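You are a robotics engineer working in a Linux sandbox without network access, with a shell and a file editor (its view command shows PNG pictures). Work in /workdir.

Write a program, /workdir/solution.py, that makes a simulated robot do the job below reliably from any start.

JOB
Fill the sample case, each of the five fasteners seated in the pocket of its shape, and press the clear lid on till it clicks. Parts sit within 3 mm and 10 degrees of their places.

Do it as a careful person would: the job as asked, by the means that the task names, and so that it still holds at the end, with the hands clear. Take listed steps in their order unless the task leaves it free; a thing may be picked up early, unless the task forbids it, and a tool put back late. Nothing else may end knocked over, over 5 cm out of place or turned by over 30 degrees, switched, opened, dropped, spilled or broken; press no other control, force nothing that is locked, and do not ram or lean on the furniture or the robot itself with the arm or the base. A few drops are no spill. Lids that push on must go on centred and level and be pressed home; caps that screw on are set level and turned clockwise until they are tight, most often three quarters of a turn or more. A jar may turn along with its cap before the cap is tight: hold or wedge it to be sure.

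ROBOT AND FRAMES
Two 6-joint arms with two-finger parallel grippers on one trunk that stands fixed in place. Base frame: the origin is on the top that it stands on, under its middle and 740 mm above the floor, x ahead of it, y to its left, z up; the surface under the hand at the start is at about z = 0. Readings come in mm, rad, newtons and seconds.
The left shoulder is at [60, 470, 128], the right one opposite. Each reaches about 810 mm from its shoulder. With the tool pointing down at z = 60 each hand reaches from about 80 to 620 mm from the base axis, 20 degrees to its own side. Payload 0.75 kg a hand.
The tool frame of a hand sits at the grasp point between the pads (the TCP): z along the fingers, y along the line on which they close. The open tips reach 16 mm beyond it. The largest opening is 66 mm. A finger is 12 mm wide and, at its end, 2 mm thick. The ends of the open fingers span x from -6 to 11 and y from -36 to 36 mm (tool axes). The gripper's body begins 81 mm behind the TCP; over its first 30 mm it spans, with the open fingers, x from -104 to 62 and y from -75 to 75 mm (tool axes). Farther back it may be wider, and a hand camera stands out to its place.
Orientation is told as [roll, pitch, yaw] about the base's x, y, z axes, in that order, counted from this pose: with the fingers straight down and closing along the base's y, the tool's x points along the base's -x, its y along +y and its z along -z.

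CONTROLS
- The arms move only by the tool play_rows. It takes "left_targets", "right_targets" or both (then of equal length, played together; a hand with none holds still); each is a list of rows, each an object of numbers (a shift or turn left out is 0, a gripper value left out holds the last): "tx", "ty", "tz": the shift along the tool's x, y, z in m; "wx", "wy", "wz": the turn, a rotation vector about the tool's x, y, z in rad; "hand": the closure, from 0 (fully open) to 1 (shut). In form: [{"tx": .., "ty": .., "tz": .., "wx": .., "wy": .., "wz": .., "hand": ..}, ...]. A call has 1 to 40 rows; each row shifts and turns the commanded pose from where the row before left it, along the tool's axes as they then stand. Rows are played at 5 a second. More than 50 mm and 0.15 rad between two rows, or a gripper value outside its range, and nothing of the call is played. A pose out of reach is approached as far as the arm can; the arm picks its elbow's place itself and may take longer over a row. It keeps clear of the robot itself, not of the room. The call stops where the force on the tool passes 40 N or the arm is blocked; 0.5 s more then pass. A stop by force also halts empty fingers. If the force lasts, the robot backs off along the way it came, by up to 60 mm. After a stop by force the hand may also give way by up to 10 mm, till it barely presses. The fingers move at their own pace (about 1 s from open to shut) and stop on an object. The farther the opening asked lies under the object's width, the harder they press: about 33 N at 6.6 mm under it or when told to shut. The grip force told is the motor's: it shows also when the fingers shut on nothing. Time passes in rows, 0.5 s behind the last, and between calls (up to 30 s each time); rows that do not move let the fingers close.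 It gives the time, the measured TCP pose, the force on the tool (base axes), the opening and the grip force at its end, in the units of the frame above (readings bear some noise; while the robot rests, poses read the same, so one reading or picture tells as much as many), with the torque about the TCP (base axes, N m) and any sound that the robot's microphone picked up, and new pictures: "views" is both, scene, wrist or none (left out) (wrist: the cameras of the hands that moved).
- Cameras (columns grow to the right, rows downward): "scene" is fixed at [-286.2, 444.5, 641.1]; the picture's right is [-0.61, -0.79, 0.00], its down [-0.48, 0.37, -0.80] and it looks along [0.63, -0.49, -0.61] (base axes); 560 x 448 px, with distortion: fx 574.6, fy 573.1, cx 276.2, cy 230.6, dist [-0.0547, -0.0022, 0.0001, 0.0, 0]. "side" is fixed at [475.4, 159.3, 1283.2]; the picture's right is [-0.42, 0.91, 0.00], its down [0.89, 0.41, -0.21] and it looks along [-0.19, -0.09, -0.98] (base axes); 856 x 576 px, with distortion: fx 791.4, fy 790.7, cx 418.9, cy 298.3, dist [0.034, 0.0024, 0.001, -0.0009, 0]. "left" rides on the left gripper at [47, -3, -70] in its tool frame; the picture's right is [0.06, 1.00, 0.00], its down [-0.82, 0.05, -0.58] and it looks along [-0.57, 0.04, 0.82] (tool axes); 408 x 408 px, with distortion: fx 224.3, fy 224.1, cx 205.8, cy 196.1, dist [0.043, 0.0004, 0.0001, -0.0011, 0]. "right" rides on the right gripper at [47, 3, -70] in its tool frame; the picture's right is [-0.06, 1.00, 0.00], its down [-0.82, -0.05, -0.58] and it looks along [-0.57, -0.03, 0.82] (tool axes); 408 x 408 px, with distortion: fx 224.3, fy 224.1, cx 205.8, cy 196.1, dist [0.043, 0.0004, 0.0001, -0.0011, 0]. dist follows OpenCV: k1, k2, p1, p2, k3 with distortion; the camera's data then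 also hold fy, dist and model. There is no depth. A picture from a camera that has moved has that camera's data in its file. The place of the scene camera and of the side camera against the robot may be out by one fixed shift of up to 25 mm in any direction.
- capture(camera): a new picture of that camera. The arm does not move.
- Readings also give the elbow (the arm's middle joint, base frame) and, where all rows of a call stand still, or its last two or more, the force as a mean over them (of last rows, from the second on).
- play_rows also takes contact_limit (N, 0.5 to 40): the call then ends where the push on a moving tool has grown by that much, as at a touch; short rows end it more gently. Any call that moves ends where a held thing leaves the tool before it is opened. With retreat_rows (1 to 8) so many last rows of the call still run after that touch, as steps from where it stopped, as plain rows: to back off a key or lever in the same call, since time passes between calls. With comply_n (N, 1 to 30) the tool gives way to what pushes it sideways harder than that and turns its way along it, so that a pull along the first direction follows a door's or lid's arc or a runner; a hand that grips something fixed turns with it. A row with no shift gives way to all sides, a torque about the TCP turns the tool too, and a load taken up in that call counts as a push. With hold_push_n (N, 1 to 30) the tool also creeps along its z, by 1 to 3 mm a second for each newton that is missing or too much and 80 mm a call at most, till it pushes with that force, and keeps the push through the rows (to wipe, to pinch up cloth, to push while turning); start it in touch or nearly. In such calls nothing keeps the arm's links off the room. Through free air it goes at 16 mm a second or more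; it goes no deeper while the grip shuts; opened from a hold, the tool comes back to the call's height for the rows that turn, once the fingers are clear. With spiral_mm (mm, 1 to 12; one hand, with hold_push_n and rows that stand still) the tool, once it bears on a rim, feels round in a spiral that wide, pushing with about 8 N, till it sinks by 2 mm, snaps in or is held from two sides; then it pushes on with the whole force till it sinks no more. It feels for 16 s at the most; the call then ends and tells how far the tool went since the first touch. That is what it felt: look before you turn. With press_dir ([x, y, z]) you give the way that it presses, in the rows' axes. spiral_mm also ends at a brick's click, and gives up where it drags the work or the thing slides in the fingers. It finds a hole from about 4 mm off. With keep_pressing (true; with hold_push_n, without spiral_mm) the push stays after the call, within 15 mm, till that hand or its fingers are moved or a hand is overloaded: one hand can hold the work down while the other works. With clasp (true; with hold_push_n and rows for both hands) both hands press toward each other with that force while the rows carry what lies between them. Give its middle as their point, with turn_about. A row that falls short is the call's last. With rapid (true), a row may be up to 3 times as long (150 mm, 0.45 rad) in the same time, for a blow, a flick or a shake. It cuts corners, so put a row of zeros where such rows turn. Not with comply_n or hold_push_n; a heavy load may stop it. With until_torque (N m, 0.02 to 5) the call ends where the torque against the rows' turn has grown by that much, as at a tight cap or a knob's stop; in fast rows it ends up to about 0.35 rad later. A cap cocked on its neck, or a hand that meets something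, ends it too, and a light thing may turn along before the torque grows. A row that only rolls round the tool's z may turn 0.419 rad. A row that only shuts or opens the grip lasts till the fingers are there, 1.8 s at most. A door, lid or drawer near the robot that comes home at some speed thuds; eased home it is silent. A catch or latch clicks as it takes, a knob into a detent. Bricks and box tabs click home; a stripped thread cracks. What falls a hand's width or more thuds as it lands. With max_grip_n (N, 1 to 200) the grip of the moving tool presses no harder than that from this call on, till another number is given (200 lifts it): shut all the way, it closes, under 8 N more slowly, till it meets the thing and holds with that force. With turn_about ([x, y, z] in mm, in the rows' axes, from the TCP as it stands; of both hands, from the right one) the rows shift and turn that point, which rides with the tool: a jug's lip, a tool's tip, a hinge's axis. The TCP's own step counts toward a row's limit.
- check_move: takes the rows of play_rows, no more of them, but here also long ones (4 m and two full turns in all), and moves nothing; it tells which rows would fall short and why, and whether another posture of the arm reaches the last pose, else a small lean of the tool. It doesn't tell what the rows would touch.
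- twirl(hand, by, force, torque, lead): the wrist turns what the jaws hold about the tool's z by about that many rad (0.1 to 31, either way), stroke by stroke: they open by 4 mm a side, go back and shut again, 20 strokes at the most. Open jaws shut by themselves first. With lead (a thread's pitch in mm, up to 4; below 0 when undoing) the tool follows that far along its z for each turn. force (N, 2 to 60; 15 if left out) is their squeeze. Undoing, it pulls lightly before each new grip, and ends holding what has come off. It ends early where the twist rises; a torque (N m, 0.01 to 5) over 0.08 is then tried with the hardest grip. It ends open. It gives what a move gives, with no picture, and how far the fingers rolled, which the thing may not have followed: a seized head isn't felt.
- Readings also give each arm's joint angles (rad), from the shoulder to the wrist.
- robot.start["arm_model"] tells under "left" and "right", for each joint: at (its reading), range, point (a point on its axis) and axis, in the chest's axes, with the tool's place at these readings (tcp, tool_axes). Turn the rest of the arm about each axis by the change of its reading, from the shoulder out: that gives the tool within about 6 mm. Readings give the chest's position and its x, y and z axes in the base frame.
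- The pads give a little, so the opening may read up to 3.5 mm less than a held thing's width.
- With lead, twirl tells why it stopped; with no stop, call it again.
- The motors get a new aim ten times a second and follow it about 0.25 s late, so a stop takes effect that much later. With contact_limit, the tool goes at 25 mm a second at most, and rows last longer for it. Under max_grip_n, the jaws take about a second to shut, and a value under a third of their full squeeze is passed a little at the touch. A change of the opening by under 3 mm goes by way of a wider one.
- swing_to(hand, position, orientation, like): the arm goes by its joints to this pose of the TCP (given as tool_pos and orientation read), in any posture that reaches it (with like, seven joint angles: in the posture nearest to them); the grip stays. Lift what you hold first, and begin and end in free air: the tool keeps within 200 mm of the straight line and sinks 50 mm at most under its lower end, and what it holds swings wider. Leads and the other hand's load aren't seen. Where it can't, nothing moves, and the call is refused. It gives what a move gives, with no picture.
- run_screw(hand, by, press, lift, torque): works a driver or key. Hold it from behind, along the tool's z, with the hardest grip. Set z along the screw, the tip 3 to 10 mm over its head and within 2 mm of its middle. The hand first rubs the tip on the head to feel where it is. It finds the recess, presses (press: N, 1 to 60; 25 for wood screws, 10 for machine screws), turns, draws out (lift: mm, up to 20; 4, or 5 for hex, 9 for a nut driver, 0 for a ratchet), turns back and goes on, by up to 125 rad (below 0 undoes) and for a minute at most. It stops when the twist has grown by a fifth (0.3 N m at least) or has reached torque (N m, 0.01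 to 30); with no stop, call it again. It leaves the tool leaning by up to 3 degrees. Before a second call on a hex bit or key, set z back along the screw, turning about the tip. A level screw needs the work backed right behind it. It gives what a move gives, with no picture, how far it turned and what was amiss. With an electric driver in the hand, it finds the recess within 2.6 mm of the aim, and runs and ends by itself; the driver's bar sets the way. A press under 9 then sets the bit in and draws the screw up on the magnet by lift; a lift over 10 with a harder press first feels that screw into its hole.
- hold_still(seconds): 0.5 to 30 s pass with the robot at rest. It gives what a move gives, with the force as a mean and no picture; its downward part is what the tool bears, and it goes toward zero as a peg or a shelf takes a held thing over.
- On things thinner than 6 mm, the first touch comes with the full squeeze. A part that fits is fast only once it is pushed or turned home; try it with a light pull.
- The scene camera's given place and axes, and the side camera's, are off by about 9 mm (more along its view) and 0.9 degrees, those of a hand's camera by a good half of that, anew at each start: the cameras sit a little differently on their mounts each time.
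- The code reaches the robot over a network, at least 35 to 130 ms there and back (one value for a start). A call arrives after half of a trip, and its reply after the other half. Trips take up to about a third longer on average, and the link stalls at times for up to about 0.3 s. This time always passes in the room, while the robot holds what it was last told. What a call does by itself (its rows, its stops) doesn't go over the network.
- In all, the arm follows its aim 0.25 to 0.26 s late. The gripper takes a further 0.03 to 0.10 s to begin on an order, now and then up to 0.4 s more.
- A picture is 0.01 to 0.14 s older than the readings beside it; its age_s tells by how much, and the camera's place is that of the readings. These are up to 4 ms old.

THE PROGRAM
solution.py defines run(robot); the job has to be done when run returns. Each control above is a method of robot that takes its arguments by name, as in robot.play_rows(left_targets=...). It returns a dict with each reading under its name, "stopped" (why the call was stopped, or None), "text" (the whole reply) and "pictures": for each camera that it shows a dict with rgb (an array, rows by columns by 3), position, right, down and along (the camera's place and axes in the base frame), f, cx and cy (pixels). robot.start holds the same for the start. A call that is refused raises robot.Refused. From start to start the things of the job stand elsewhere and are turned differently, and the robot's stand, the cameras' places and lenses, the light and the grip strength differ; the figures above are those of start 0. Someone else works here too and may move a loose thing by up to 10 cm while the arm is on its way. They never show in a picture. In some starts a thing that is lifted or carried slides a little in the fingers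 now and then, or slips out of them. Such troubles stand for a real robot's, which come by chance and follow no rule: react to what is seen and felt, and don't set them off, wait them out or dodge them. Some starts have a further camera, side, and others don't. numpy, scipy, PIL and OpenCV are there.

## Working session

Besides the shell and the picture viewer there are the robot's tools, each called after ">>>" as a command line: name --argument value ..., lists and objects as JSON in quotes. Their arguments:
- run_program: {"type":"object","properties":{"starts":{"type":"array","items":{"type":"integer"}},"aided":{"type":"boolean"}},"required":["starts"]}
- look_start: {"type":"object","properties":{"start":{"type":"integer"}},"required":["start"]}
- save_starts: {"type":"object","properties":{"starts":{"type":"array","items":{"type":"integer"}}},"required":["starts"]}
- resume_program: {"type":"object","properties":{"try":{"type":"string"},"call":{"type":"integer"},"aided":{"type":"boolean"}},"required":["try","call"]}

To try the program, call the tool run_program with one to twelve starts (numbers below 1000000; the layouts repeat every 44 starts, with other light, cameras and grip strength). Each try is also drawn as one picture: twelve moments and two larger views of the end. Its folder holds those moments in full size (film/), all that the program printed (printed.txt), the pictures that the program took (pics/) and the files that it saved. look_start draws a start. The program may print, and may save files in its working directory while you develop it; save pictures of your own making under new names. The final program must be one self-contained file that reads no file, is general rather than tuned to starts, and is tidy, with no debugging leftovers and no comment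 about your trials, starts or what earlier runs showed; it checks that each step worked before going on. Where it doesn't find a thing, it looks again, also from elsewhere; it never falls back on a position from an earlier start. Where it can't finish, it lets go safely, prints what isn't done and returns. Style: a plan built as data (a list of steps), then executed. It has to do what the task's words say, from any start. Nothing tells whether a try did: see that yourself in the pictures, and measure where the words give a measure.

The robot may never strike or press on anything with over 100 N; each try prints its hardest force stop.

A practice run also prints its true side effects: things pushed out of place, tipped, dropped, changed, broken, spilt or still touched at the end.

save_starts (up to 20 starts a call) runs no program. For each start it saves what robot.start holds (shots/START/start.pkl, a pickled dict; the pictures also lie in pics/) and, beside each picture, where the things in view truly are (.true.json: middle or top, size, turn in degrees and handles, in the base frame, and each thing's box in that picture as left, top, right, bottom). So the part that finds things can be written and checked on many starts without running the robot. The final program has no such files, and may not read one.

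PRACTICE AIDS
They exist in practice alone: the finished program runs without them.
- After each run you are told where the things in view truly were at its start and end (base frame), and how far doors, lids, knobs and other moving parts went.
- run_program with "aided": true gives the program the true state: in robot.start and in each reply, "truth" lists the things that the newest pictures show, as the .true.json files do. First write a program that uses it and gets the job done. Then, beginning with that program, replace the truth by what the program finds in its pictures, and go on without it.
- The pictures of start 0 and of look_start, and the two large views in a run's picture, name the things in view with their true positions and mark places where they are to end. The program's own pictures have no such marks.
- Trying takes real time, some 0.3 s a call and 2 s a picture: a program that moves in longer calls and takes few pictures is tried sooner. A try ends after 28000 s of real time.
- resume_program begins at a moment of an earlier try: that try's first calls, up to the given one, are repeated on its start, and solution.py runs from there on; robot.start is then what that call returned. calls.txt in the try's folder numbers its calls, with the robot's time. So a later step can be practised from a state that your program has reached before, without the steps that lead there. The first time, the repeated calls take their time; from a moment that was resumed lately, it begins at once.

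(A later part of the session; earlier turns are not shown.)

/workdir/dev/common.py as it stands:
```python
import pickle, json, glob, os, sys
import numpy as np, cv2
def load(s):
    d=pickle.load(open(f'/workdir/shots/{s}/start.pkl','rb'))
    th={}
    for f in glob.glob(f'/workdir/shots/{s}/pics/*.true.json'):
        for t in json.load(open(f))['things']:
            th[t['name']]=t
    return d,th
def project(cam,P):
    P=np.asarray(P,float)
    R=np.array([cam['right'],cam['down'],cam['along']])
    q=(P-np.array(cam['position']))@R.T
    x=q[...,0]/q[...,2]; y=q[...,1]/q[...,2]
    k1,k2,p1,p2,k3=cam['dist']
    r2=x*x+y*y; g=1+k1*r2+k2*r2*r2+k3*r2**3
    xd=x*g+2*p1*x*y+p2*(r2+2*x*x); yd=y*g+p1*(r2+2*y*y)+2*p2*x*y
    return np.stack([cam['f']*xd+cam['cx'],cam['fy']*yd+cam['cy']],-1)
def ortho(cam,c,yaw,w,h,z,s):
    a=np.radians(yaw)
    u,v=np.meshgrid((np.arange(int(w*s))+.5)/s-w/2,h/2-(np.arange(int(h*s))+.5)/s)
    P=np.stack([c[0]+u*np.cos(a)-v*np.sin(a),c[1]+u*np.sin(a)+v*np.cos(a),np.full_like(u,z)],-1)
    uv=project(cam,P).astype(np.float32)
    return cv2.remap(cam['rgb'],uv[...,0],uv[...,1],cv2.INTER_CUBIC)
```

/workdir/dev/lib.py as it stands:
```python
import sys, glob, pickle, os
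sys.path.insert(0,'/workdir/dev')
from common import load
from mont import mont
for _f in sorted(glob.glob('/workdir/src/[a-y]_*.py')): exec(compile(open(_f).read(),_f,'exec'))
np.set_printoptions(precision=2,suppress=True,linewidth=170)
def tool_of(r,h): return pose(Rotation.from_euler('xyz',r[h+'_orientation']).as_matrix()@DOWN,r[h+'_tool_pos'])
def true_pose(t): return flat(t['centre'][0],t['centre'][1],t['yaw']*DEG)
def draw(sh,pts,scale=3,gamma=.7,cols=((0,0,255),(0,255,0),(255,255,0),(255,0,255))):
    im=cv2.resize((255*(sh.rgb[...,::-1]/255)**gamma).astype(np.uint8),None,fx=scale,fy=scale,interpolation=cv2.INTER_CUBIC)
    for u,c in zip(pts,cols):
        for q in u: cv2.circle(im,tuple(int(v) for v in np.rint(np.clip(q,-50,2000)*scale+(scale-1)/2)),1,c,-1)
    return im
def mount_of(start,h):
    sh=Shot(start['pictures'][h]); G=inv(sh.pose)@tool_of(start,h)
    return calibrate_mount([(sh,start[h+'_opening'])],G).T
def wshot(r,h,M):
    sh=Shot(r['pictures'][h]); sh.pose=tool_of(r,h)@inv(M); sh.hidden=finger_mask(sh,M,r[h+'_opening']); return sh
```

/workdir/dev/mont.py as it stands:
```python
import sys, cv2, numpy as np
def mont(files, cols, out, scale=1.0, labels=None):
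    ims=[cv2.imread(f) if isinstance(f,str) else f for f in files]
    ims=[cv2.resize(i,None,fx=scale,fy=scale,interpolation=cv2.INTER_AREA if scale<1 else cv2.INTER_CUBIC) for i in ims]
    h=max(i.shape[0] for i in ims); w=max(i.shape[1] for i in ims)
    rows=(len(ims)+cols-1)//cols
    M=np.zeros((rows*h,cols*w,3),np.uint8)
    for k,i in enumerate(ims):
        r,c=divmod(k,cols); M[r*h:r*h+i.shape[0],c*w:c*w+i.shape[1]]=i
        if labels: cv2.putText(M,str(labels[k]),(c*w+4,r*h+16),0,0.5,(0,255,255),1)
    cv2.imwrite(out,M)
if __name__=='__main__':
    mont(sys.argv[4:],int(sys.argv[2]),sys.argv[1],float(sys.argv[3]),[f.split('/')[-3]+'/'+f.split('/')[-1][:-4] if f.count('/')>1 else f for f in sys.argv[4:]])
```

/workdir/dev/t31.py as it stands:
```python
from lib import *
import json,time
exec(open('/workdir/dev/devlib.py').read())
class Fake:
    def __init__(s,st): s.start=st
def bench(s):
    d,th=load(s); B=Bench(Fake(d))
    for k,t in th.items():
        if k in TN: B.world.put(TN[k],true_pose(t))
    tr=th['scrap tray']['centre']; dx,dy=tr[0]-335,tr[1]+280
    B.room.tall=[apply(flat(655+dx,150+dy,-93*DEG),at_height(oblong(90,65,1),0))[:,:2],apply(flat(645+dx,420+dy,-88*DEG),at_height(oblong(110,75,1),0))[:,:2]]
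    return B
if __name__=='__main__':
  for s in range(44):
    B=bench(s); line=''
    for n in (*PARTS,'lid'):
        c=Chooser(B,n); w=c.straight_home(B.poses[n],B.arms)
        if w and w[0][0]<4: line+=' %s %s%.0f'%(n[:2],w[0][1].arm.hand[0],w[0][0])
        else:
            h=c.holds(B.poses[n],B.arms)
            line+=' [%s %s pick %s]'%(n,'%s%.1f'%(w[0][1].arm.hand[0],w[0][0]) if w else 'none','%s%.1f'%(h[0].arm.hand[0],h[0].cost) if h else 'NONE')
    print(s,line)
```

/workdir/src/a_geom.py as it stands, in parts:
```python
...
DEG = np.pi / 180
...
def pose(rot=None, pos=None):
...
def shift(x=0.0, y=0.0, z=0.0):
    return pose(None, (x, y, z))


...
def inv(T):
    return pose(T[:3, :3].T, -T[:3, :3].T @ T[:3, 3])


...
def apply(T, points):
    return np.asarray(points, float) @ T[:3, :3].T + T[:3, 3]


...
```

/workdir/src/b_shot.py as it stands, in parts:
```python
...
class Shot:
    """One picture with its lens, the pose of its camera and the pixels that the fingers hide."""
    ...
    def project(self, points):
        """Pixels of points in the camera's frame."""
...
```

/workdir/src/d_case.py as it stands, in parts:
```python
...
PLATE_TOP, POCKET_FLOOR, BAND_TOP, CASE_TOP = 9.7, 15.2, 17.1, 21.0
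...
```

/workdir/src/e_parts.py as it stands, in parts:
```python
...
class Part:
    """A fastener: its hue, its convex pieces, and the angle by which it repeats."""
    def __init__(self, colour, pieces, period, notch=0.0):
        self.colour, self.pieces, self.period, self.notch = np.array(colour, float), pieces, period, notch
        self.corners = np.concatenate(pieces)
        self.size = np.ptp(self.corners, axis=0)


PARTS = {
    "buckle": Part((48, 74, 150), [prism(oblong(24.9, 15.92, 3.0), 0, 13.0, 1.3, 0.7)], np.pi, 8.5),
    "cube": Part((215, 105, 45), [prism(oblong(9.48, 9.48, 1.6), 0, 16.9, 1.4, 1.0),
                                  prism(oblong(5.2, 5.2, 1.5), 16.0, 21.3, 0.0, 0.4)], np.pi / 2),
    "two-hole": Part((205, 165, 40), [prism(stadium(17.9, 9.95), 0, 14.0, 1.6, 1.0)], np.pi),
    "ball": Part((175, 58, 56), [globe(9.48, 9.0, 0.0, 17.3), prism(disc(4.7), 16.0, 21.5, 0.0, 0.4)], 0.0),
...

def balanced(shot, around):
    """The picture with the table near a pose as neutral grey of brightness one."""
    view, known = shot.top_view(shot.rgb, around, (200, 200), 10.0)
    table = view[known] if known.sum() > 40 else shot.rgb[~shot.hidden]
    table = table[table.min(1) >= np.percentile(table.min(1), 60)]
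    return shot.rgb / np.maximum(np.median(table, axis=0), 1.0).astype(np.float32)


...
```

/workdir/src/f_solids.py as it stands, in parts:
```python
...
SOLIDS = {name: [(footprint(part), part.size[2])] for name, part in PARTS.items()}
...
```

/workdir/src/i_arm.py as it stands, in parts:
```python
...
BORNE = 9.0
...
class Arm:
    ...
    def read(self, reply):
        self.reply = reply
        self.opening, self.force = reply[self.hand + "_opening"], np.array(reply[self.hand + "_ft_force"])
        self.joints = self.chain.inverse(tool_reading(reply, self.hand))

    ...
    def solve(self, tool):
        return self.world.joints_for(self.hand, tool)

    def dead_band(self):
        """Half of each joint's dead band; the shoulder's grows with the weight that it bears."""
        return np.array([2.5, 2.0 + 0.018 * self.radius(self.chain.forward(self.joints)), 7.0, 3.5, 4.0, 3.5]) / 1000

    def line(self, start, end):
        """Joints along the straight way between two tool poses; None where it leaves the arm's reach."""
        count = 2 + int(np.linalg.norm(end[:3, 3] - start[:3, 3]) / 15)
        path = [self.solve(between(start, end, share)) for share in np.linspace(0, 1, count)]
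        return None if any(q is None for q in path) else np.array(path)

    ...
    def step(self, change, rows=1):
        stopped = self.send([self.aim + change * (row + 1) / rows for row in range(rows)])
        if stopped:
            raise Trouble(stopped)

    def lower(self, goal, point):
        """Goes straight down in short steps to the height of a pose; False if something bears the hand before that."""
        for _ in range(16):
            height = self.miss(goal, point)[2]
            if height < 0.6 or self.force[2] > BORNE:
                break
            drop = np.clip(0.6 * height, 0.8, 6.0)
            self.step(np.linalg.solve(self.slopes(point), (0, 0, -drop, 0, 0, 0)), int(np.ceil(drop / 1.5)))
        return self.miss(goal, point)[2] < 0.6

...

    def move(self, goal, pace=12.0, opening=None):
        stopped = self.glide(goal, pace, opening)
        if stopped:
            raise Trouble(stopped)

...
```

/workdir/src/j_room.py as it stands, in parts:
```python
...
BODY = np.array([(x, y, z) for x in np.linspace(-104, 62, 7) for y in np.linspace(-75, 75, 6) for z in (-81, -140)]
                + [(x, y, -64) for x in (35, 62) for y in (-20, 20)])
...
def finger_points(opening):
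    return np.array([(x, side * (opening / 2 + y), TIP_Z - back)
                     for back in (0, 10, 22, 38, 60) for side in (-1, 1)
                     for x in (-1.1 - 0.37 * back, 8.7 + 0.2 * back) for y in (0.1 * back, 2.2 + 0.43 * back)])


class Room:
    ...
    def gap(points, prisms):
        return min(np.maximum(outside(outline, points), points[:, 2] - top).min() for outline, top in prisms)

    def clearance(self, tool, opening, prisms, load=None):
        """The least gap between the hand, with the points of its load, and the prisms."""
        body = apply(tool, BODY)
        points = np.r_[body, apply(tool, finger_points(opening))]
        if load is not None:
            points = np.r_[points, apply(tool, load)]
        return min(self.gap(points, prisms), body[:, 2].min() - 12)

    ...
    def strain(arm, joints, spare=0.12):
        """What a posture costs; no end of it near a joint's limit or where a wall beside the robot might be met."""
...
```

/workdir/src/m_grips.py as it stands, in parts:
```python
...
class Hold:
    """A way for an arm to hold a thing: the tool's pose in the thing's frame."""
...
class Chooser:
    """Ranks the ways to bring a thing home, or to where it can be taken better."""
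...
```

```bash
cd /workdir && r=$(ls runs | tail -1); echo $r; cat runs/$r/exp.txt
```

```text
022_start39
330 still 0 [ -1.0  -2.5   0.2  -0.1] [  0.1   3.1   7.8   1.6  -6.0   2.7]
            [ -1.3  -2.6   0.0  -0.1] [  0.1   3.7   6.4   1.6  -5.1   2.6]
            [ -1.4  -2.5  -0.3  -0.1] [ -0.8   2.8   6.3   3.6  -5.1   0.8]
            [ -2.0  -2.4  -0.9  -0.1] [ -0.3   3.1   3.8   3.0  -3.7   1.6]
            [ -2.2  -2.4  -1.2   0.1] [ -0.3   3.0   2.7   3.0  -2.6  -0.4]
            [ -2.3  -2.3  -1.2   0.1] [  0.7   2.4   3.4   1.9  -4.4   1.1]
330 q5 0.002 [  0.9  -0.5   0.3  -0.0] [ -3.0   0.8  12.0  11.6  -6.3  -5.2]
            [  0.5  -0.8  -0.3  -0.0] [ -4.0   1.0   9.4  11.6  -4.0  -6.2]
            [  0.3  -0.8  -0.6  -0.0] [ -3.4  -0.1   9.7  10.5  -4.9  -5.1]
            [ -0.7  -0.3  -1.3  -0.1] [ -2.5   0.2   6.6  11.4  -4.8  -3.6]
            [ -1.0  -0.4  -1.5  -0.1] [ -2.2  -0.5   6.8  10.3  -6.0  -2.7]
            [ -0.9  -0.5  -1.7  -0.1] [ -2.9  -0.0   5.4  11.4  -3.4  -4.0]
330 q5 0.015 [ -0.4  -0.1  -0.2  -0.4] [ -1.7   2.0   8.3   9.4  -7.3   1.6]
            [ -0.3  -0.4  -1.3  -0.8] [ -1.3   1.8   4.3   7.4  -0.1   7.0]
            [ -0.4  -0.2  -1.4  -0.4] [ -1.2   1.6   4.2   8.4  -0.2   2.6]
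            [ -0.8  -0.5  -1.7  -0.1] [  0.3   0.6   4.3   4.3  -1.8   3.0]
            [ -0.9   0.2  -2.2  -0.4] [  1.1  -0.4   3.7   6.3  -1.2   5.9]
            [ -1.2  -0.0  -2.3  -0.4] [  1.7   0.8   1.8   4.3   0.4   7.4]
330 q4 0.003 [ -0.0  -0.7   0.1  -0.4] [  0.8   4.9   4.6   8.1  -0.2  -5.9]
            [ -0.5  -0.7  -1.5  -0.7] [  0.3   1.1   3.2   8.5   1.3  -3.6]
            [ -0.6  -0.8  -1.6  -0.7] [  0.6   0.1   4.1   7.4  -0.3  -2.8]
            [ -0.6  -0.8  -1.8  -0.7] [  0.8   0.0   3.4   7.4   0.4  -2.6]
            [ -0.7  -0.8  -1.9  -0.7] [  0.6   0.1   3.0   7.4   0.8  -2.8]
            [ -0.7  -1.1  -2.1  -0.7] [ -0.3  -0.3   2.7   7.4   1.5  -3.7]
330 q3 0.003 [ -0.1  -1.9  -0.3  -0.1] [ -4.0  -3.0  14.6  12.0  -7.7  -3.6]
            [ -1.3  -1.6  -1.9  -0.1] [ -3.6  -3.8   9.4  12.9  -4.6  -3.6]
            [ -1.2  -2.6  -3.1  -0.1] [ -1.8  -5.0   6.4   4.8   1.3   2.1]
            [ -2.1  -2.5  -3.0  -0.0] [ -1.3  -5.1   6.9   4.6  -3.6   1.7]
            [ -2.2  -2.5  -2.9   0.1] [ -1.5  -4.8   6.8   4.6  -3.8   0.4]
            [ -2.2  -2.9  -2.9  -0.0] [ -2.6  -4.7   6.7   4.6  -3.8   0.4]
330 q0 0.002 [ -0.9  -0.7  -0.7   0.6] [ -2.8   3.7   5.3   8.3   0.3  -1.5]
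            [ -1.0  -0.8  -0.9   0.6] [ -2.8   3.8   4.4   8.3   1.1  -1.6]
            [ -1.2  -0.8  -1.1   0.6] [ -3.3   2.2   5.6   9.1  -1.3  -2.5]
            [ -1.1  -1.2  -2.4   0.5] [ -4.5  -0.7   4.4   8.6   2.0  -2.4]
            [ -1.2  -1.3  -2.5   0.5] [ -4.8  -0.7   4.0   8.6   2.4  -2.6]
            [ -1.3  -1.1  -2.7   0.5] [ -4.1  -0.8   3.3   8.6   3.2  -2.0]
330 q2 0.004 [  0.9   0.3   0.6  -0.2] [ -6.5   2.6   8.0   7.6  -4.5  -4.2]
            [  0.7   0.4  -0.6  -0.2] [ -6.2  -0.4   7.3   7.5  -2.9  -3.9]
            [  0.6   0.3  -0.7  -0.3] [ -6.0  -0.7   7.2   6.9  -3.5  -2.4]
            [  0.3   1.9  -1.4  -0.3] [ -1.3  -1.0   5.0   6.9  -0.9   2.3]
            [  0.4   1.2  -1.6  -0.0] [ -3.4  -1.5   4.8   6.9  -0.3  -2.9]
            [ -0.7   1.2  -1.6  -0.2] [ -3.5  -0.7   3.8   7.3  -3.7  -1.1]
520 still 0 [ -2.2   0.7   0.3  -0.3] [ -7.1 -28.7  15.2   9.7  -7.6  -1.4]
            [ -2.2   0.7   0.4  -0.3] [ -6.5 -27.8  14.0   7.9  -6.4  -0.4]
            [ -2.4   0.7   0.6  -0.3] [ -6.5 -27.1  13.5   7.9  -6.5  -0.4]
            [ -2.6   0.7   0.7  -0.3] [ -6.5 -25.9  11.7   7.9  -5.9  -0.5]
            [ -2.7   0.7   1.0  -0.3] [ -6.4 -25.4  11.8   7.9  -6.6  -0.3]
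            [ -2.5   0.7   1.7  -0.0] [ -6.9 -24.4  12.4   8.9  -6.4  -4.0]
520 q5 0.002 [  1.0   0.1  -0.5  -0.1] [ -1.4  -7.9  24.7   3.9 -14.8   3.5]
            [  0.1   0.2  -2.9  -0.0] [ -1.1  -7.6  16.2   3.8  -8.8   2.8]
            [  0.1   0.2  -3.2  -0.0] [ -1.1  -7.8  15.6   3.8  -7.9   2.8]
            [  0.1   0.2  -3.4  -0.0] [ -1.1  -8.0  15.1   3.8  -7.4   2.8]
            [ -0.3   0.3  -4.6  -0.0] [ -1.4  -9.2  13.2   5.1  -6.0   2.3]
            [ -0.7   0.2  -4.8  -0.2] [ -1.2  -9.3  12.8   4.1  -7.2   4.6]
520 q5 0.015 [ -0.9   2.8  -0.4   0.3] [ -1.9  -8.7  27.1  -1.4 -17.7  -0.2]
            [ -0.9   3.7  -1.8  -0.0] [ -3.4  -7.2  19.6   5.9  -8.9  -0.0]
            [ -1.1   3.3  -2.0  -0.6] [ -3.0  -7.2  19.1   3.1  -9.1   6.9]
            [ -1.7   2.9  -5.1  -0.6] [ -3.3  -8.8  11.4   2.2  -1.5   6.8]
            [ -2.7   2.7  -5.3   0.1] [ -3.3  -9.6  12.1   1.6  -6.8  -0.2]
            [ -2.5   2.7  -5.4   0.3] [ -3.3 -10.3  12.9   1.6  -6.9  -2.2]
520 q4 0.003 [  1.1   1.5  -0.3   0.5] [ -5.7 -11.9  26.9   3.9 -18.1   3.0]
            [  1.0   1.6  -1.3   0.5] [ -5.8 -11.5  22.9   4.4 -13.5   2.9]
            [  0.8   1.6  -1.6   0.5] [ -5.5 -11.6  22.0   3.9 -13.4   3.2]
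            [  0.1   1.6  -2.8   0.5] [ -5.4 -11.7  18.1   3.8 -11.7   3.3]
            [  0.1   1.7  -3.0   0.5] [ -5.2 -11.7  17.6   3.8 -11.1   3.6]
            [  0.0   1.8  -3.2   0.5] [ -5.0 -11.6  16.6   3.8 -10.3   3.7]
520 q3 0.003 [ -3.2  -0.5  -1.4   0.3] [ -1.6  -5.2  11.3  -2.3  -7.1   5.2]
            [ -3.1   1.0  -1.6   0.3] [ -1.1  -5.3  10.7   3.6  -6.3   4.6]
            [ -3.1   1.0  -1.8   0.3] [ -1.1  -5.4  10.3   3.6  -5.7   4.6]
            [ -3.1   0.7  -3.0   0.5] [ -1.9  -9.6  13.5   3.9  -8.4   1.8]
            [ -3.4   0.5  -3.0   0.3] [ -2.6 -11.0  15.9   4.7 -12.1   2.9]
            [ -3.1   0.1  -2.7   0.5] [ -1.9 -12.0  18.7   1.0 -14.2   2.3]
520 q0 0.002 [  0.5   2.4   0.3   0.7] [ -2.7  -6.6  22.0  -2.2  -8.1   5.1]
            [  0.4   2.4  -0.0   0.7] [ -2.5  -6.5  20.8  -2.2  -7.0   5.2]
            [  0.5   2.2  -1.6   0.7] [ -3.4 -10.5  22.4  -1.4  -7.4   4.2]
            [ -1.5   2.2  -4.8   0.7] [ -3.5  -9.2   9.2  -0.7  -0.5   3.9]
            [ -1.6   2.3  -4.9   0.7] [ -3.4  -9.0   8.5  -0.7   0.1   4.0]
            [ -1.6   2.8  -5.1   0.7] [ -2.1 -10.6  10.7  -1.7  -2.3   5.5]
520 q2 0.004 [  0.7   2.8   0.1  -0.1] [ -4.6  -7.9  28.0   0.8 -14.8   2.3]
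            [ -1.4   3.3  -4.0  -0.1] [ -4.2 -13.3  23.6   2.2 -17.2   2.4]
            [ -1.0   3.3  -4.1  -0.1] [ -4.6 -13.1  22.9   3.2 -14.9   1.9]
            [ -1.0   3.4  -4.3  -0.1] [ -4.1 -14.9  25.5   2.2 -17.4   2.6]
            [ -0.9   3.5  -4.3  -0.1] [ -3.9 -15.2  25.9   2.2 -17.6   2.8]
            [ -0.5   3.6  -4.0  -0.1] [ -3.7 -16.9  30.0   2.2 -19.9   3.0]
```

```bash
cd /workdir && python3 - <<'E'
p='src/i_arm.py'; s=open(p).read()
a=s.index("    def lower(self"); b=s.index("    def move(self")
s=s[:a]+'''    def sink(self, point, drop):
        self.step(np.linalg.solve(self.slopes(point), (0, 0, -drop, 0, 0, 0)), int(np.ceil(abs(drop) / 1.5)))

    def lower(self, goal, point):
        """Goes straight down in short steps to the height of a pose, or till something bears the hand."""
        for _ in range(16):
            height = self.miss(goal, point)[2]
            if height < 0.6 or self.force[2] > BORNE:
                return
            self.sink(point, np.clip(0.6 * height, 0.8, 6.0))

    def trim(self, goal, point, beside, twist):
        """A step of the wrist, whose joints stick least, toward the plumb line of a pose. False if none was needed."""
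        miss, slopes = self.miss(goal, point)[[0, 1, 3]], self.slopes(point)[[0, 1, 5], 3:]
        change = -np.linalg.solve(slopes, miss)
        astray = np.r_[np.abs(change[:2]) * np.linalg.norm(slopes[:2, :2], axis=0) > beside, abs(miss[2]) > twist]
        if astray.any():
            way = np.sign(change)
            slack = np.maximum(0.4 * self.dead_band()[3:] - way * self.taken_up[3:], 0)
            self.step(np.r_[0, 0, 0, np.where(astray, np.clip(0.65 * change, -0.012, 0.012) + way * slack, 0)])
        return astray.any()

    def ease_in(self, goal, point, free_above, beside, twist):
        """Sinks to the height of a pose, or till borne; above a height it sinks only while it is on the plumb line."""
        trims = 0
        for _ in range(45):
            height = self.miss(goal, point)[2]
            if height < 0.3 or self.force[2] > BORNE:
                return
            if height > free_above and self.trim(goal, point, beside * (1 + 0.1 * trims), twist * (1 + 0.1 * trims)):
                trims += 1
            else:
                self.sink(point, 1.2)
                trims //= 2

'''+s[b:]
open(p,'w').write(s)

p='src/e_parts.py'; s=open(p).read()
s=s.replace('''        self.size = np.ptp(self.corners, axis=0)
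''','''        self.size = np.ptp(self.corners, axis=0)

    def above(self, level):
        """What shows of it when it is sunk that deep."""
        return Part(self.colour, [np.maximum(piece, (-99, -99, level)) for piece in self.pieces], self.period, self.notch)
''')
s=s.replace('''

def balanced(''','''SUNK = {name: part.above(CASE_TOP - POCKET_FLOOR) for name, part in PARTS.items()}


def balanced(''').replace("}\nSUNK","}\nSUNK")
open(p,'w').write(s)
E
grep -n "SUNK" -B3 -A3 src/e_parts.py
cat > dev/t43.py <<'E'
from t31 import *
B=bench(14); c=Chooser(B,'cube'); arm=B.arms[0]
for ang in (0,90,180,270):
    for lean in (-45,-40,-30,-20,20,30,40,45):
        h=Hold('cube',arm,ang,19,lean*DEG,0); T=B.poses['cube']@h.tool
        q=arm.solve(T)
        print(ang,lean,'%.1f %.1f %.1f'%(B.room.strain(arm,q),B.room.strain(arm,arm.solve(shift(z=70)@T)),B.room.clearance(T,h.opening,c.prisms)),q)
print(arm.chain.limits)
E
cd dev; python3 t43.py
```

```text
39-    "ball": Part((175, 58, 56), [globe(9.48, 9.0, 0.0, 17.3), prism(disc(4.7), 16.0, 21.5, 0.0, 0.4)], 0.0),
40-    "wheel": Part((68, 126, 81), [prism(wedge(16.7, 14.35, 6.3, 3.1, 1.65), 0, 14.3, 1.4, 0.1)], 2 * np.pi),
41-}
42:SUNK = {name: part.above(CASE_TOP - POCKET_FLOOR) for name, part in PARTS.items()}
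43-
44-
45-def balanced(shot, around):
0 -45 0.3 0.5 -34.3 [ 0.61  0.83  1.18 -0.71  1.52 -0.99]
0 -40 0.2 0.5 -22.0 [ 0.58  0.79  1.2  -0.65  1.47 -1.02]
0 -30 0.1 0.3 -4.8 [ 0.53  0.73  1.26 -0.51  1.37 -1.09]
0 -20 0.0 0.2 -7.2 [ 0.47  0.67  1.3  -0.35  1.28 -1.19]
0 20 0.0 0.0 -47.0 [ 0.18  0.61  1.4   0.38  1.17 -1.76]
0 30 0.0 0.0 -52.6 [ 0.11  0.64  1.4   0.56  1.21 -1.9 ]
0 40 0.0 0.0 -54.4 [ 0.05  0.69  1.39  0.72  1.28 -2.02]
0 45 0.0 0.0 -55.0 [ 0.02  0.71  1.39  0.8   1.32 -2.08]
90 -45 inf inf -56.0 None
90 -40 inf inf -56.7 None
90 -30 inf inf -58.6 None
90 -20 2.3 3.4 -54.5 [0.31 0.92 0.83 0.03 1.74 0.1 ]
90 20 0.2 0.0 0.3 [ 0.34  0.42  1.74 -0.07  0.64  0.18]
90 30 1.2 0.3 -1.0 [ 0.35  0.36  1.9  -0.19  0.37  0.3 ]
90 40 inf 1.5 -5.9 [ 0.36  0.33  2.04 -0.91  0.12  1.03]
90 45 inf inf -8.6 [ 0.37  0.33  2.1  -2.15  0.13  2.26]
180 -45 0.0 0.0 -63.5 [0.01 0.73 1.38 0.8  1.32 1.05]
180 -40 0.0 0.0 -63.6 [0.04 0.7  1.39 0.72 1.28 1.1 ]
180 -30 0.0 0.0 -63.0 [0.1  0.65 1.4  0.56 1.21 1.23]
180 -20 0.0 0.0 -61.3 [0.17 0.62 1.4  0.38 1.16 1.37]
180 20 0.0 0.2 -6.9 [ 0.46  0.66  1.31 -0.35  1.27  1.94]
180 30 0.1 0.3 -4.5 [ 0.52  0.71  1.27 -0.51  1.36  2.04]
180 40 0.2 0.4 -5.9 [ 0.57  0.78  1.22 -0.65  1.46  2.11]
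180 45 0.3 0.5 -8.6 [ 0.6   0.82  1.19 -0.71  1.52  2.14]
270 -45 inf inf -13.2 [ 0.37  0.34  2.13 -2.28  0.15 -0.74]
270 -40 inf inf -10.1 [ 0.36  0.33  2.07 -1.11  0.11 -1.92]
270 -30 1.6 1.1 -4.3 [ 0.35  0.35  1.93 -0.21  0.35 -2.82]
270 -20 inf inf 0.7 [ 0.34  0.41  1.77 -0.08  0.62 -2.96]
270 20 inf inf -47.0 [ 0.31  0.88  0.89  0.03  1.71 -3.05]
270 30 inf inf -57.4 [ 0.3   1.13  0.45  0.05  2.08 -3.04]
270 40 inf inf -55.6 None
270 45 inf inf -59.3 None
[[-3.05  3.05]
 [-1.82  1.22]
 [ 0.03  3.11]
 [-3.05  3.05]
 [-1.83  2.2 ]
 [-3.05  3.05]]
```

```bash
cd /workdir/dev && cat > t43.py <<'E'
from t31 import *
B=bench(14); c=Chooser(B,'cube'); arm=B.arms[0]
names=['pole','mast','b1','b2','b3','b4','cart1','cart2']+[n for n in B.poses if n!='cube' for _ in SOLIDS[n]]
for ang,lean in ((0,-30),(0,-20),(0,-25),(90,10),(90,20),(90,25),(90,30),(180,20),(180,30),(270,-20),(270,-30)):
        h=Hold('cube',arm,ang,19,lean*DEG,0); T=B.poses['cube']@h.tool
        body=apply(T,BODY); fing=apply(T,finger_points(h.opening))
        print(ang,lean,[(n,round(B.room.gap(body,[p])),round(B.room.gap(fing,[p]))) for n,p in zip(names,c.prisms) if min(B.room.gap(body,[p]),B.room.gap(fing,[p]))<15])
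import cv2
d,th=load(14)
ims=[cv2.resize(d['pictures'][k]['rgb'][...,::-1],None,fx=s,fy=s,interpolation=cv2.INTER_CUBIC) for k,s in (('scene',2),)]
cv2.imwrite('/workdir/view/a.png',ims[0]); print(list(d['pictures']))
E
python3 t43.py
```

```text
0 -30 [('cart1', 5, 31), ('cart2', -1, 12), ('lid', 2, -5), ('lid', 1, 42)]
0 -20 [('cart1', 4, 33), ('cart2', -7, 6), ('lid', 26, -5), ('lid', 10, 47)]
0 -25 [('cart1', 4, 31), ('cart2', -3, 10), ('lid', 14, -5), ('lid', 2, 44)]
90 10 [('cart1', -5, 59), ('cart2', -10, 16), ('lid', 39, 6)]
90 20 [('cart1', 12, 69), ('cart2', 0, 26), ('lid', 27, 3)]
90 25 [('cart2', 4, 32), ('lid', 20, 1)]
90 30 [('cart2', 7, 33), ('lid', 12, -1)]
180 20 [('cart1', 4, 39), ('cart2', -7, -3), ('lid', 27, -4)]
180 30 [('cart1', 6, 34), ('cart2', 4, 7), ('lid', 12, -4), ('lid', 12, 48)]
270 -20 [('cart2', 3, 33), ('lid', 26, 1)]
270 -30 [('lid', 6, -4)]
['scene', 'right', 'left', 'side']
```

View /workdir/view/a.png

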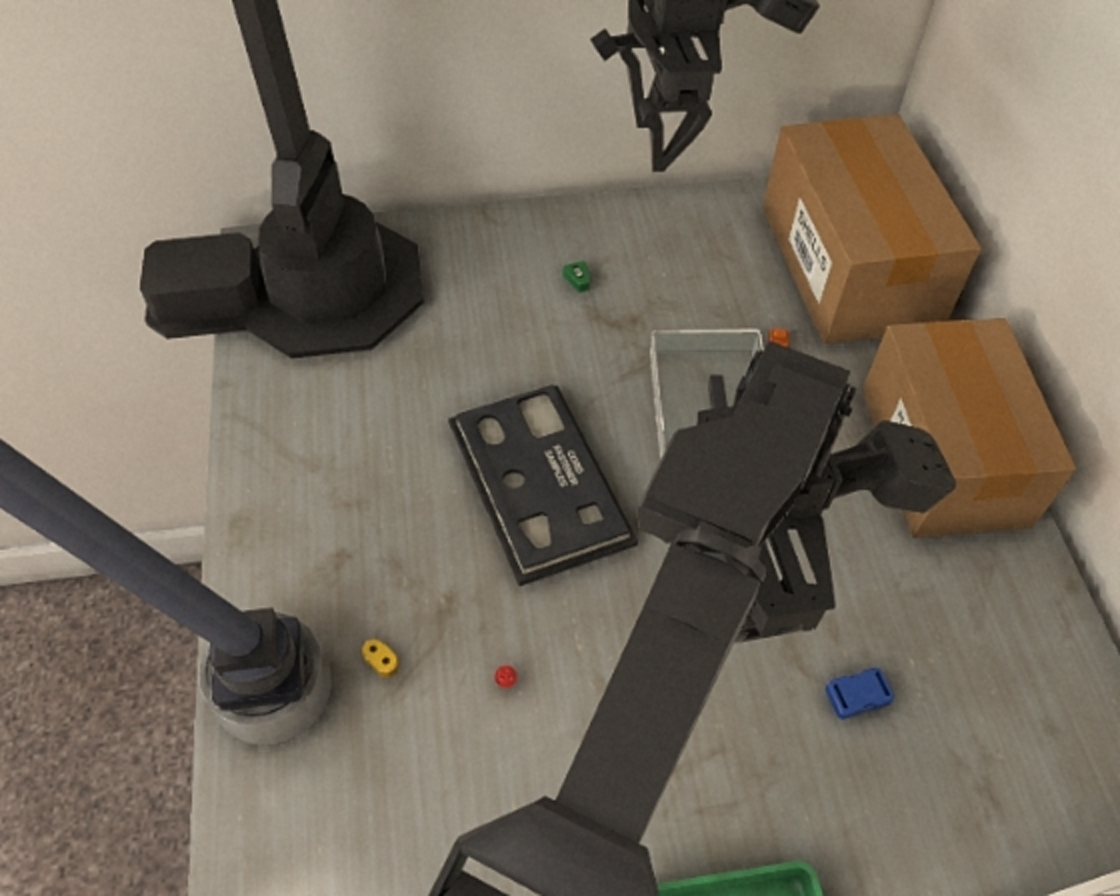

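```bash
cd /workdir/dev && cat > t44.py <<'E'
from lib import *
def boxes(sh,T,B,scale,off):
    out=[]
    for (x0,x1,y,z0,z1),c in zip(B,((0,255,0),(0,255,255),(255,0,255),(255,255,0))):
        P=np.array([(x,yy,z) for x in (x0,x1) for yy in (-y,y) for z in (z0,z1)],float)
        u=(sh.project(apply(inv(sh.pose)@T,P))-off)*scale
        for i in range(8):
            for j in range(i):
                if bin(i^j).count('1')==1: out.append((u[i],u[j],c))
    return out
B=[(-36,30,75,-81,-111),(-104,-36,26,-81,-140),(30,62,18,-60,-90)]
ims=[]
for s,cam,h in ((14,'scene','left'),(14,'scene','right'),(0,'scene','left'),(0,'scene','right'),(0,'side','left'),(14,'side','right')):
    d,th=load(s); sh=Shot(d['pictures'][cam]); T=tool_of(d,h)
    c=sh.project(apply(inv(sh.pose)@T,np.array([-10,0,-60.])))
    f=sh.focal[0]/apply(inv(sh.pose)@T,np.zeros(3))[2]; half=130*f; sc=250/half
    off=c-half
    im=cv2.warpAffine((255*(sh.rgb[...,::-1]/255)**.5).astype(np.uint8),np.array([[sc,0,-off[0]*sc],[0,sc,-off[1]*sc]]),(500,500),flags=cv2.INTER_CUBIC)
    for a,b,c in boxes(sh,T,B,sc,off): cv2.line(im,tuple(a.astype(int)),tuple(b.astype(int)),c,1)
    for u in (sh.project(apply(inv(sh.pose)@T,finger_points(66)))-off)*sc: cv2.circle(im,tuple(u.astype(int)),1,(0,0,255),-1)
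    ims.append(im)
cv2.imwrite('/workdir/view/a.png',np.vstack([np.hstack(ims[:3]),np.hstack(ims[3:])]))
E
python3 t44.py
```

```text
(no output)
```

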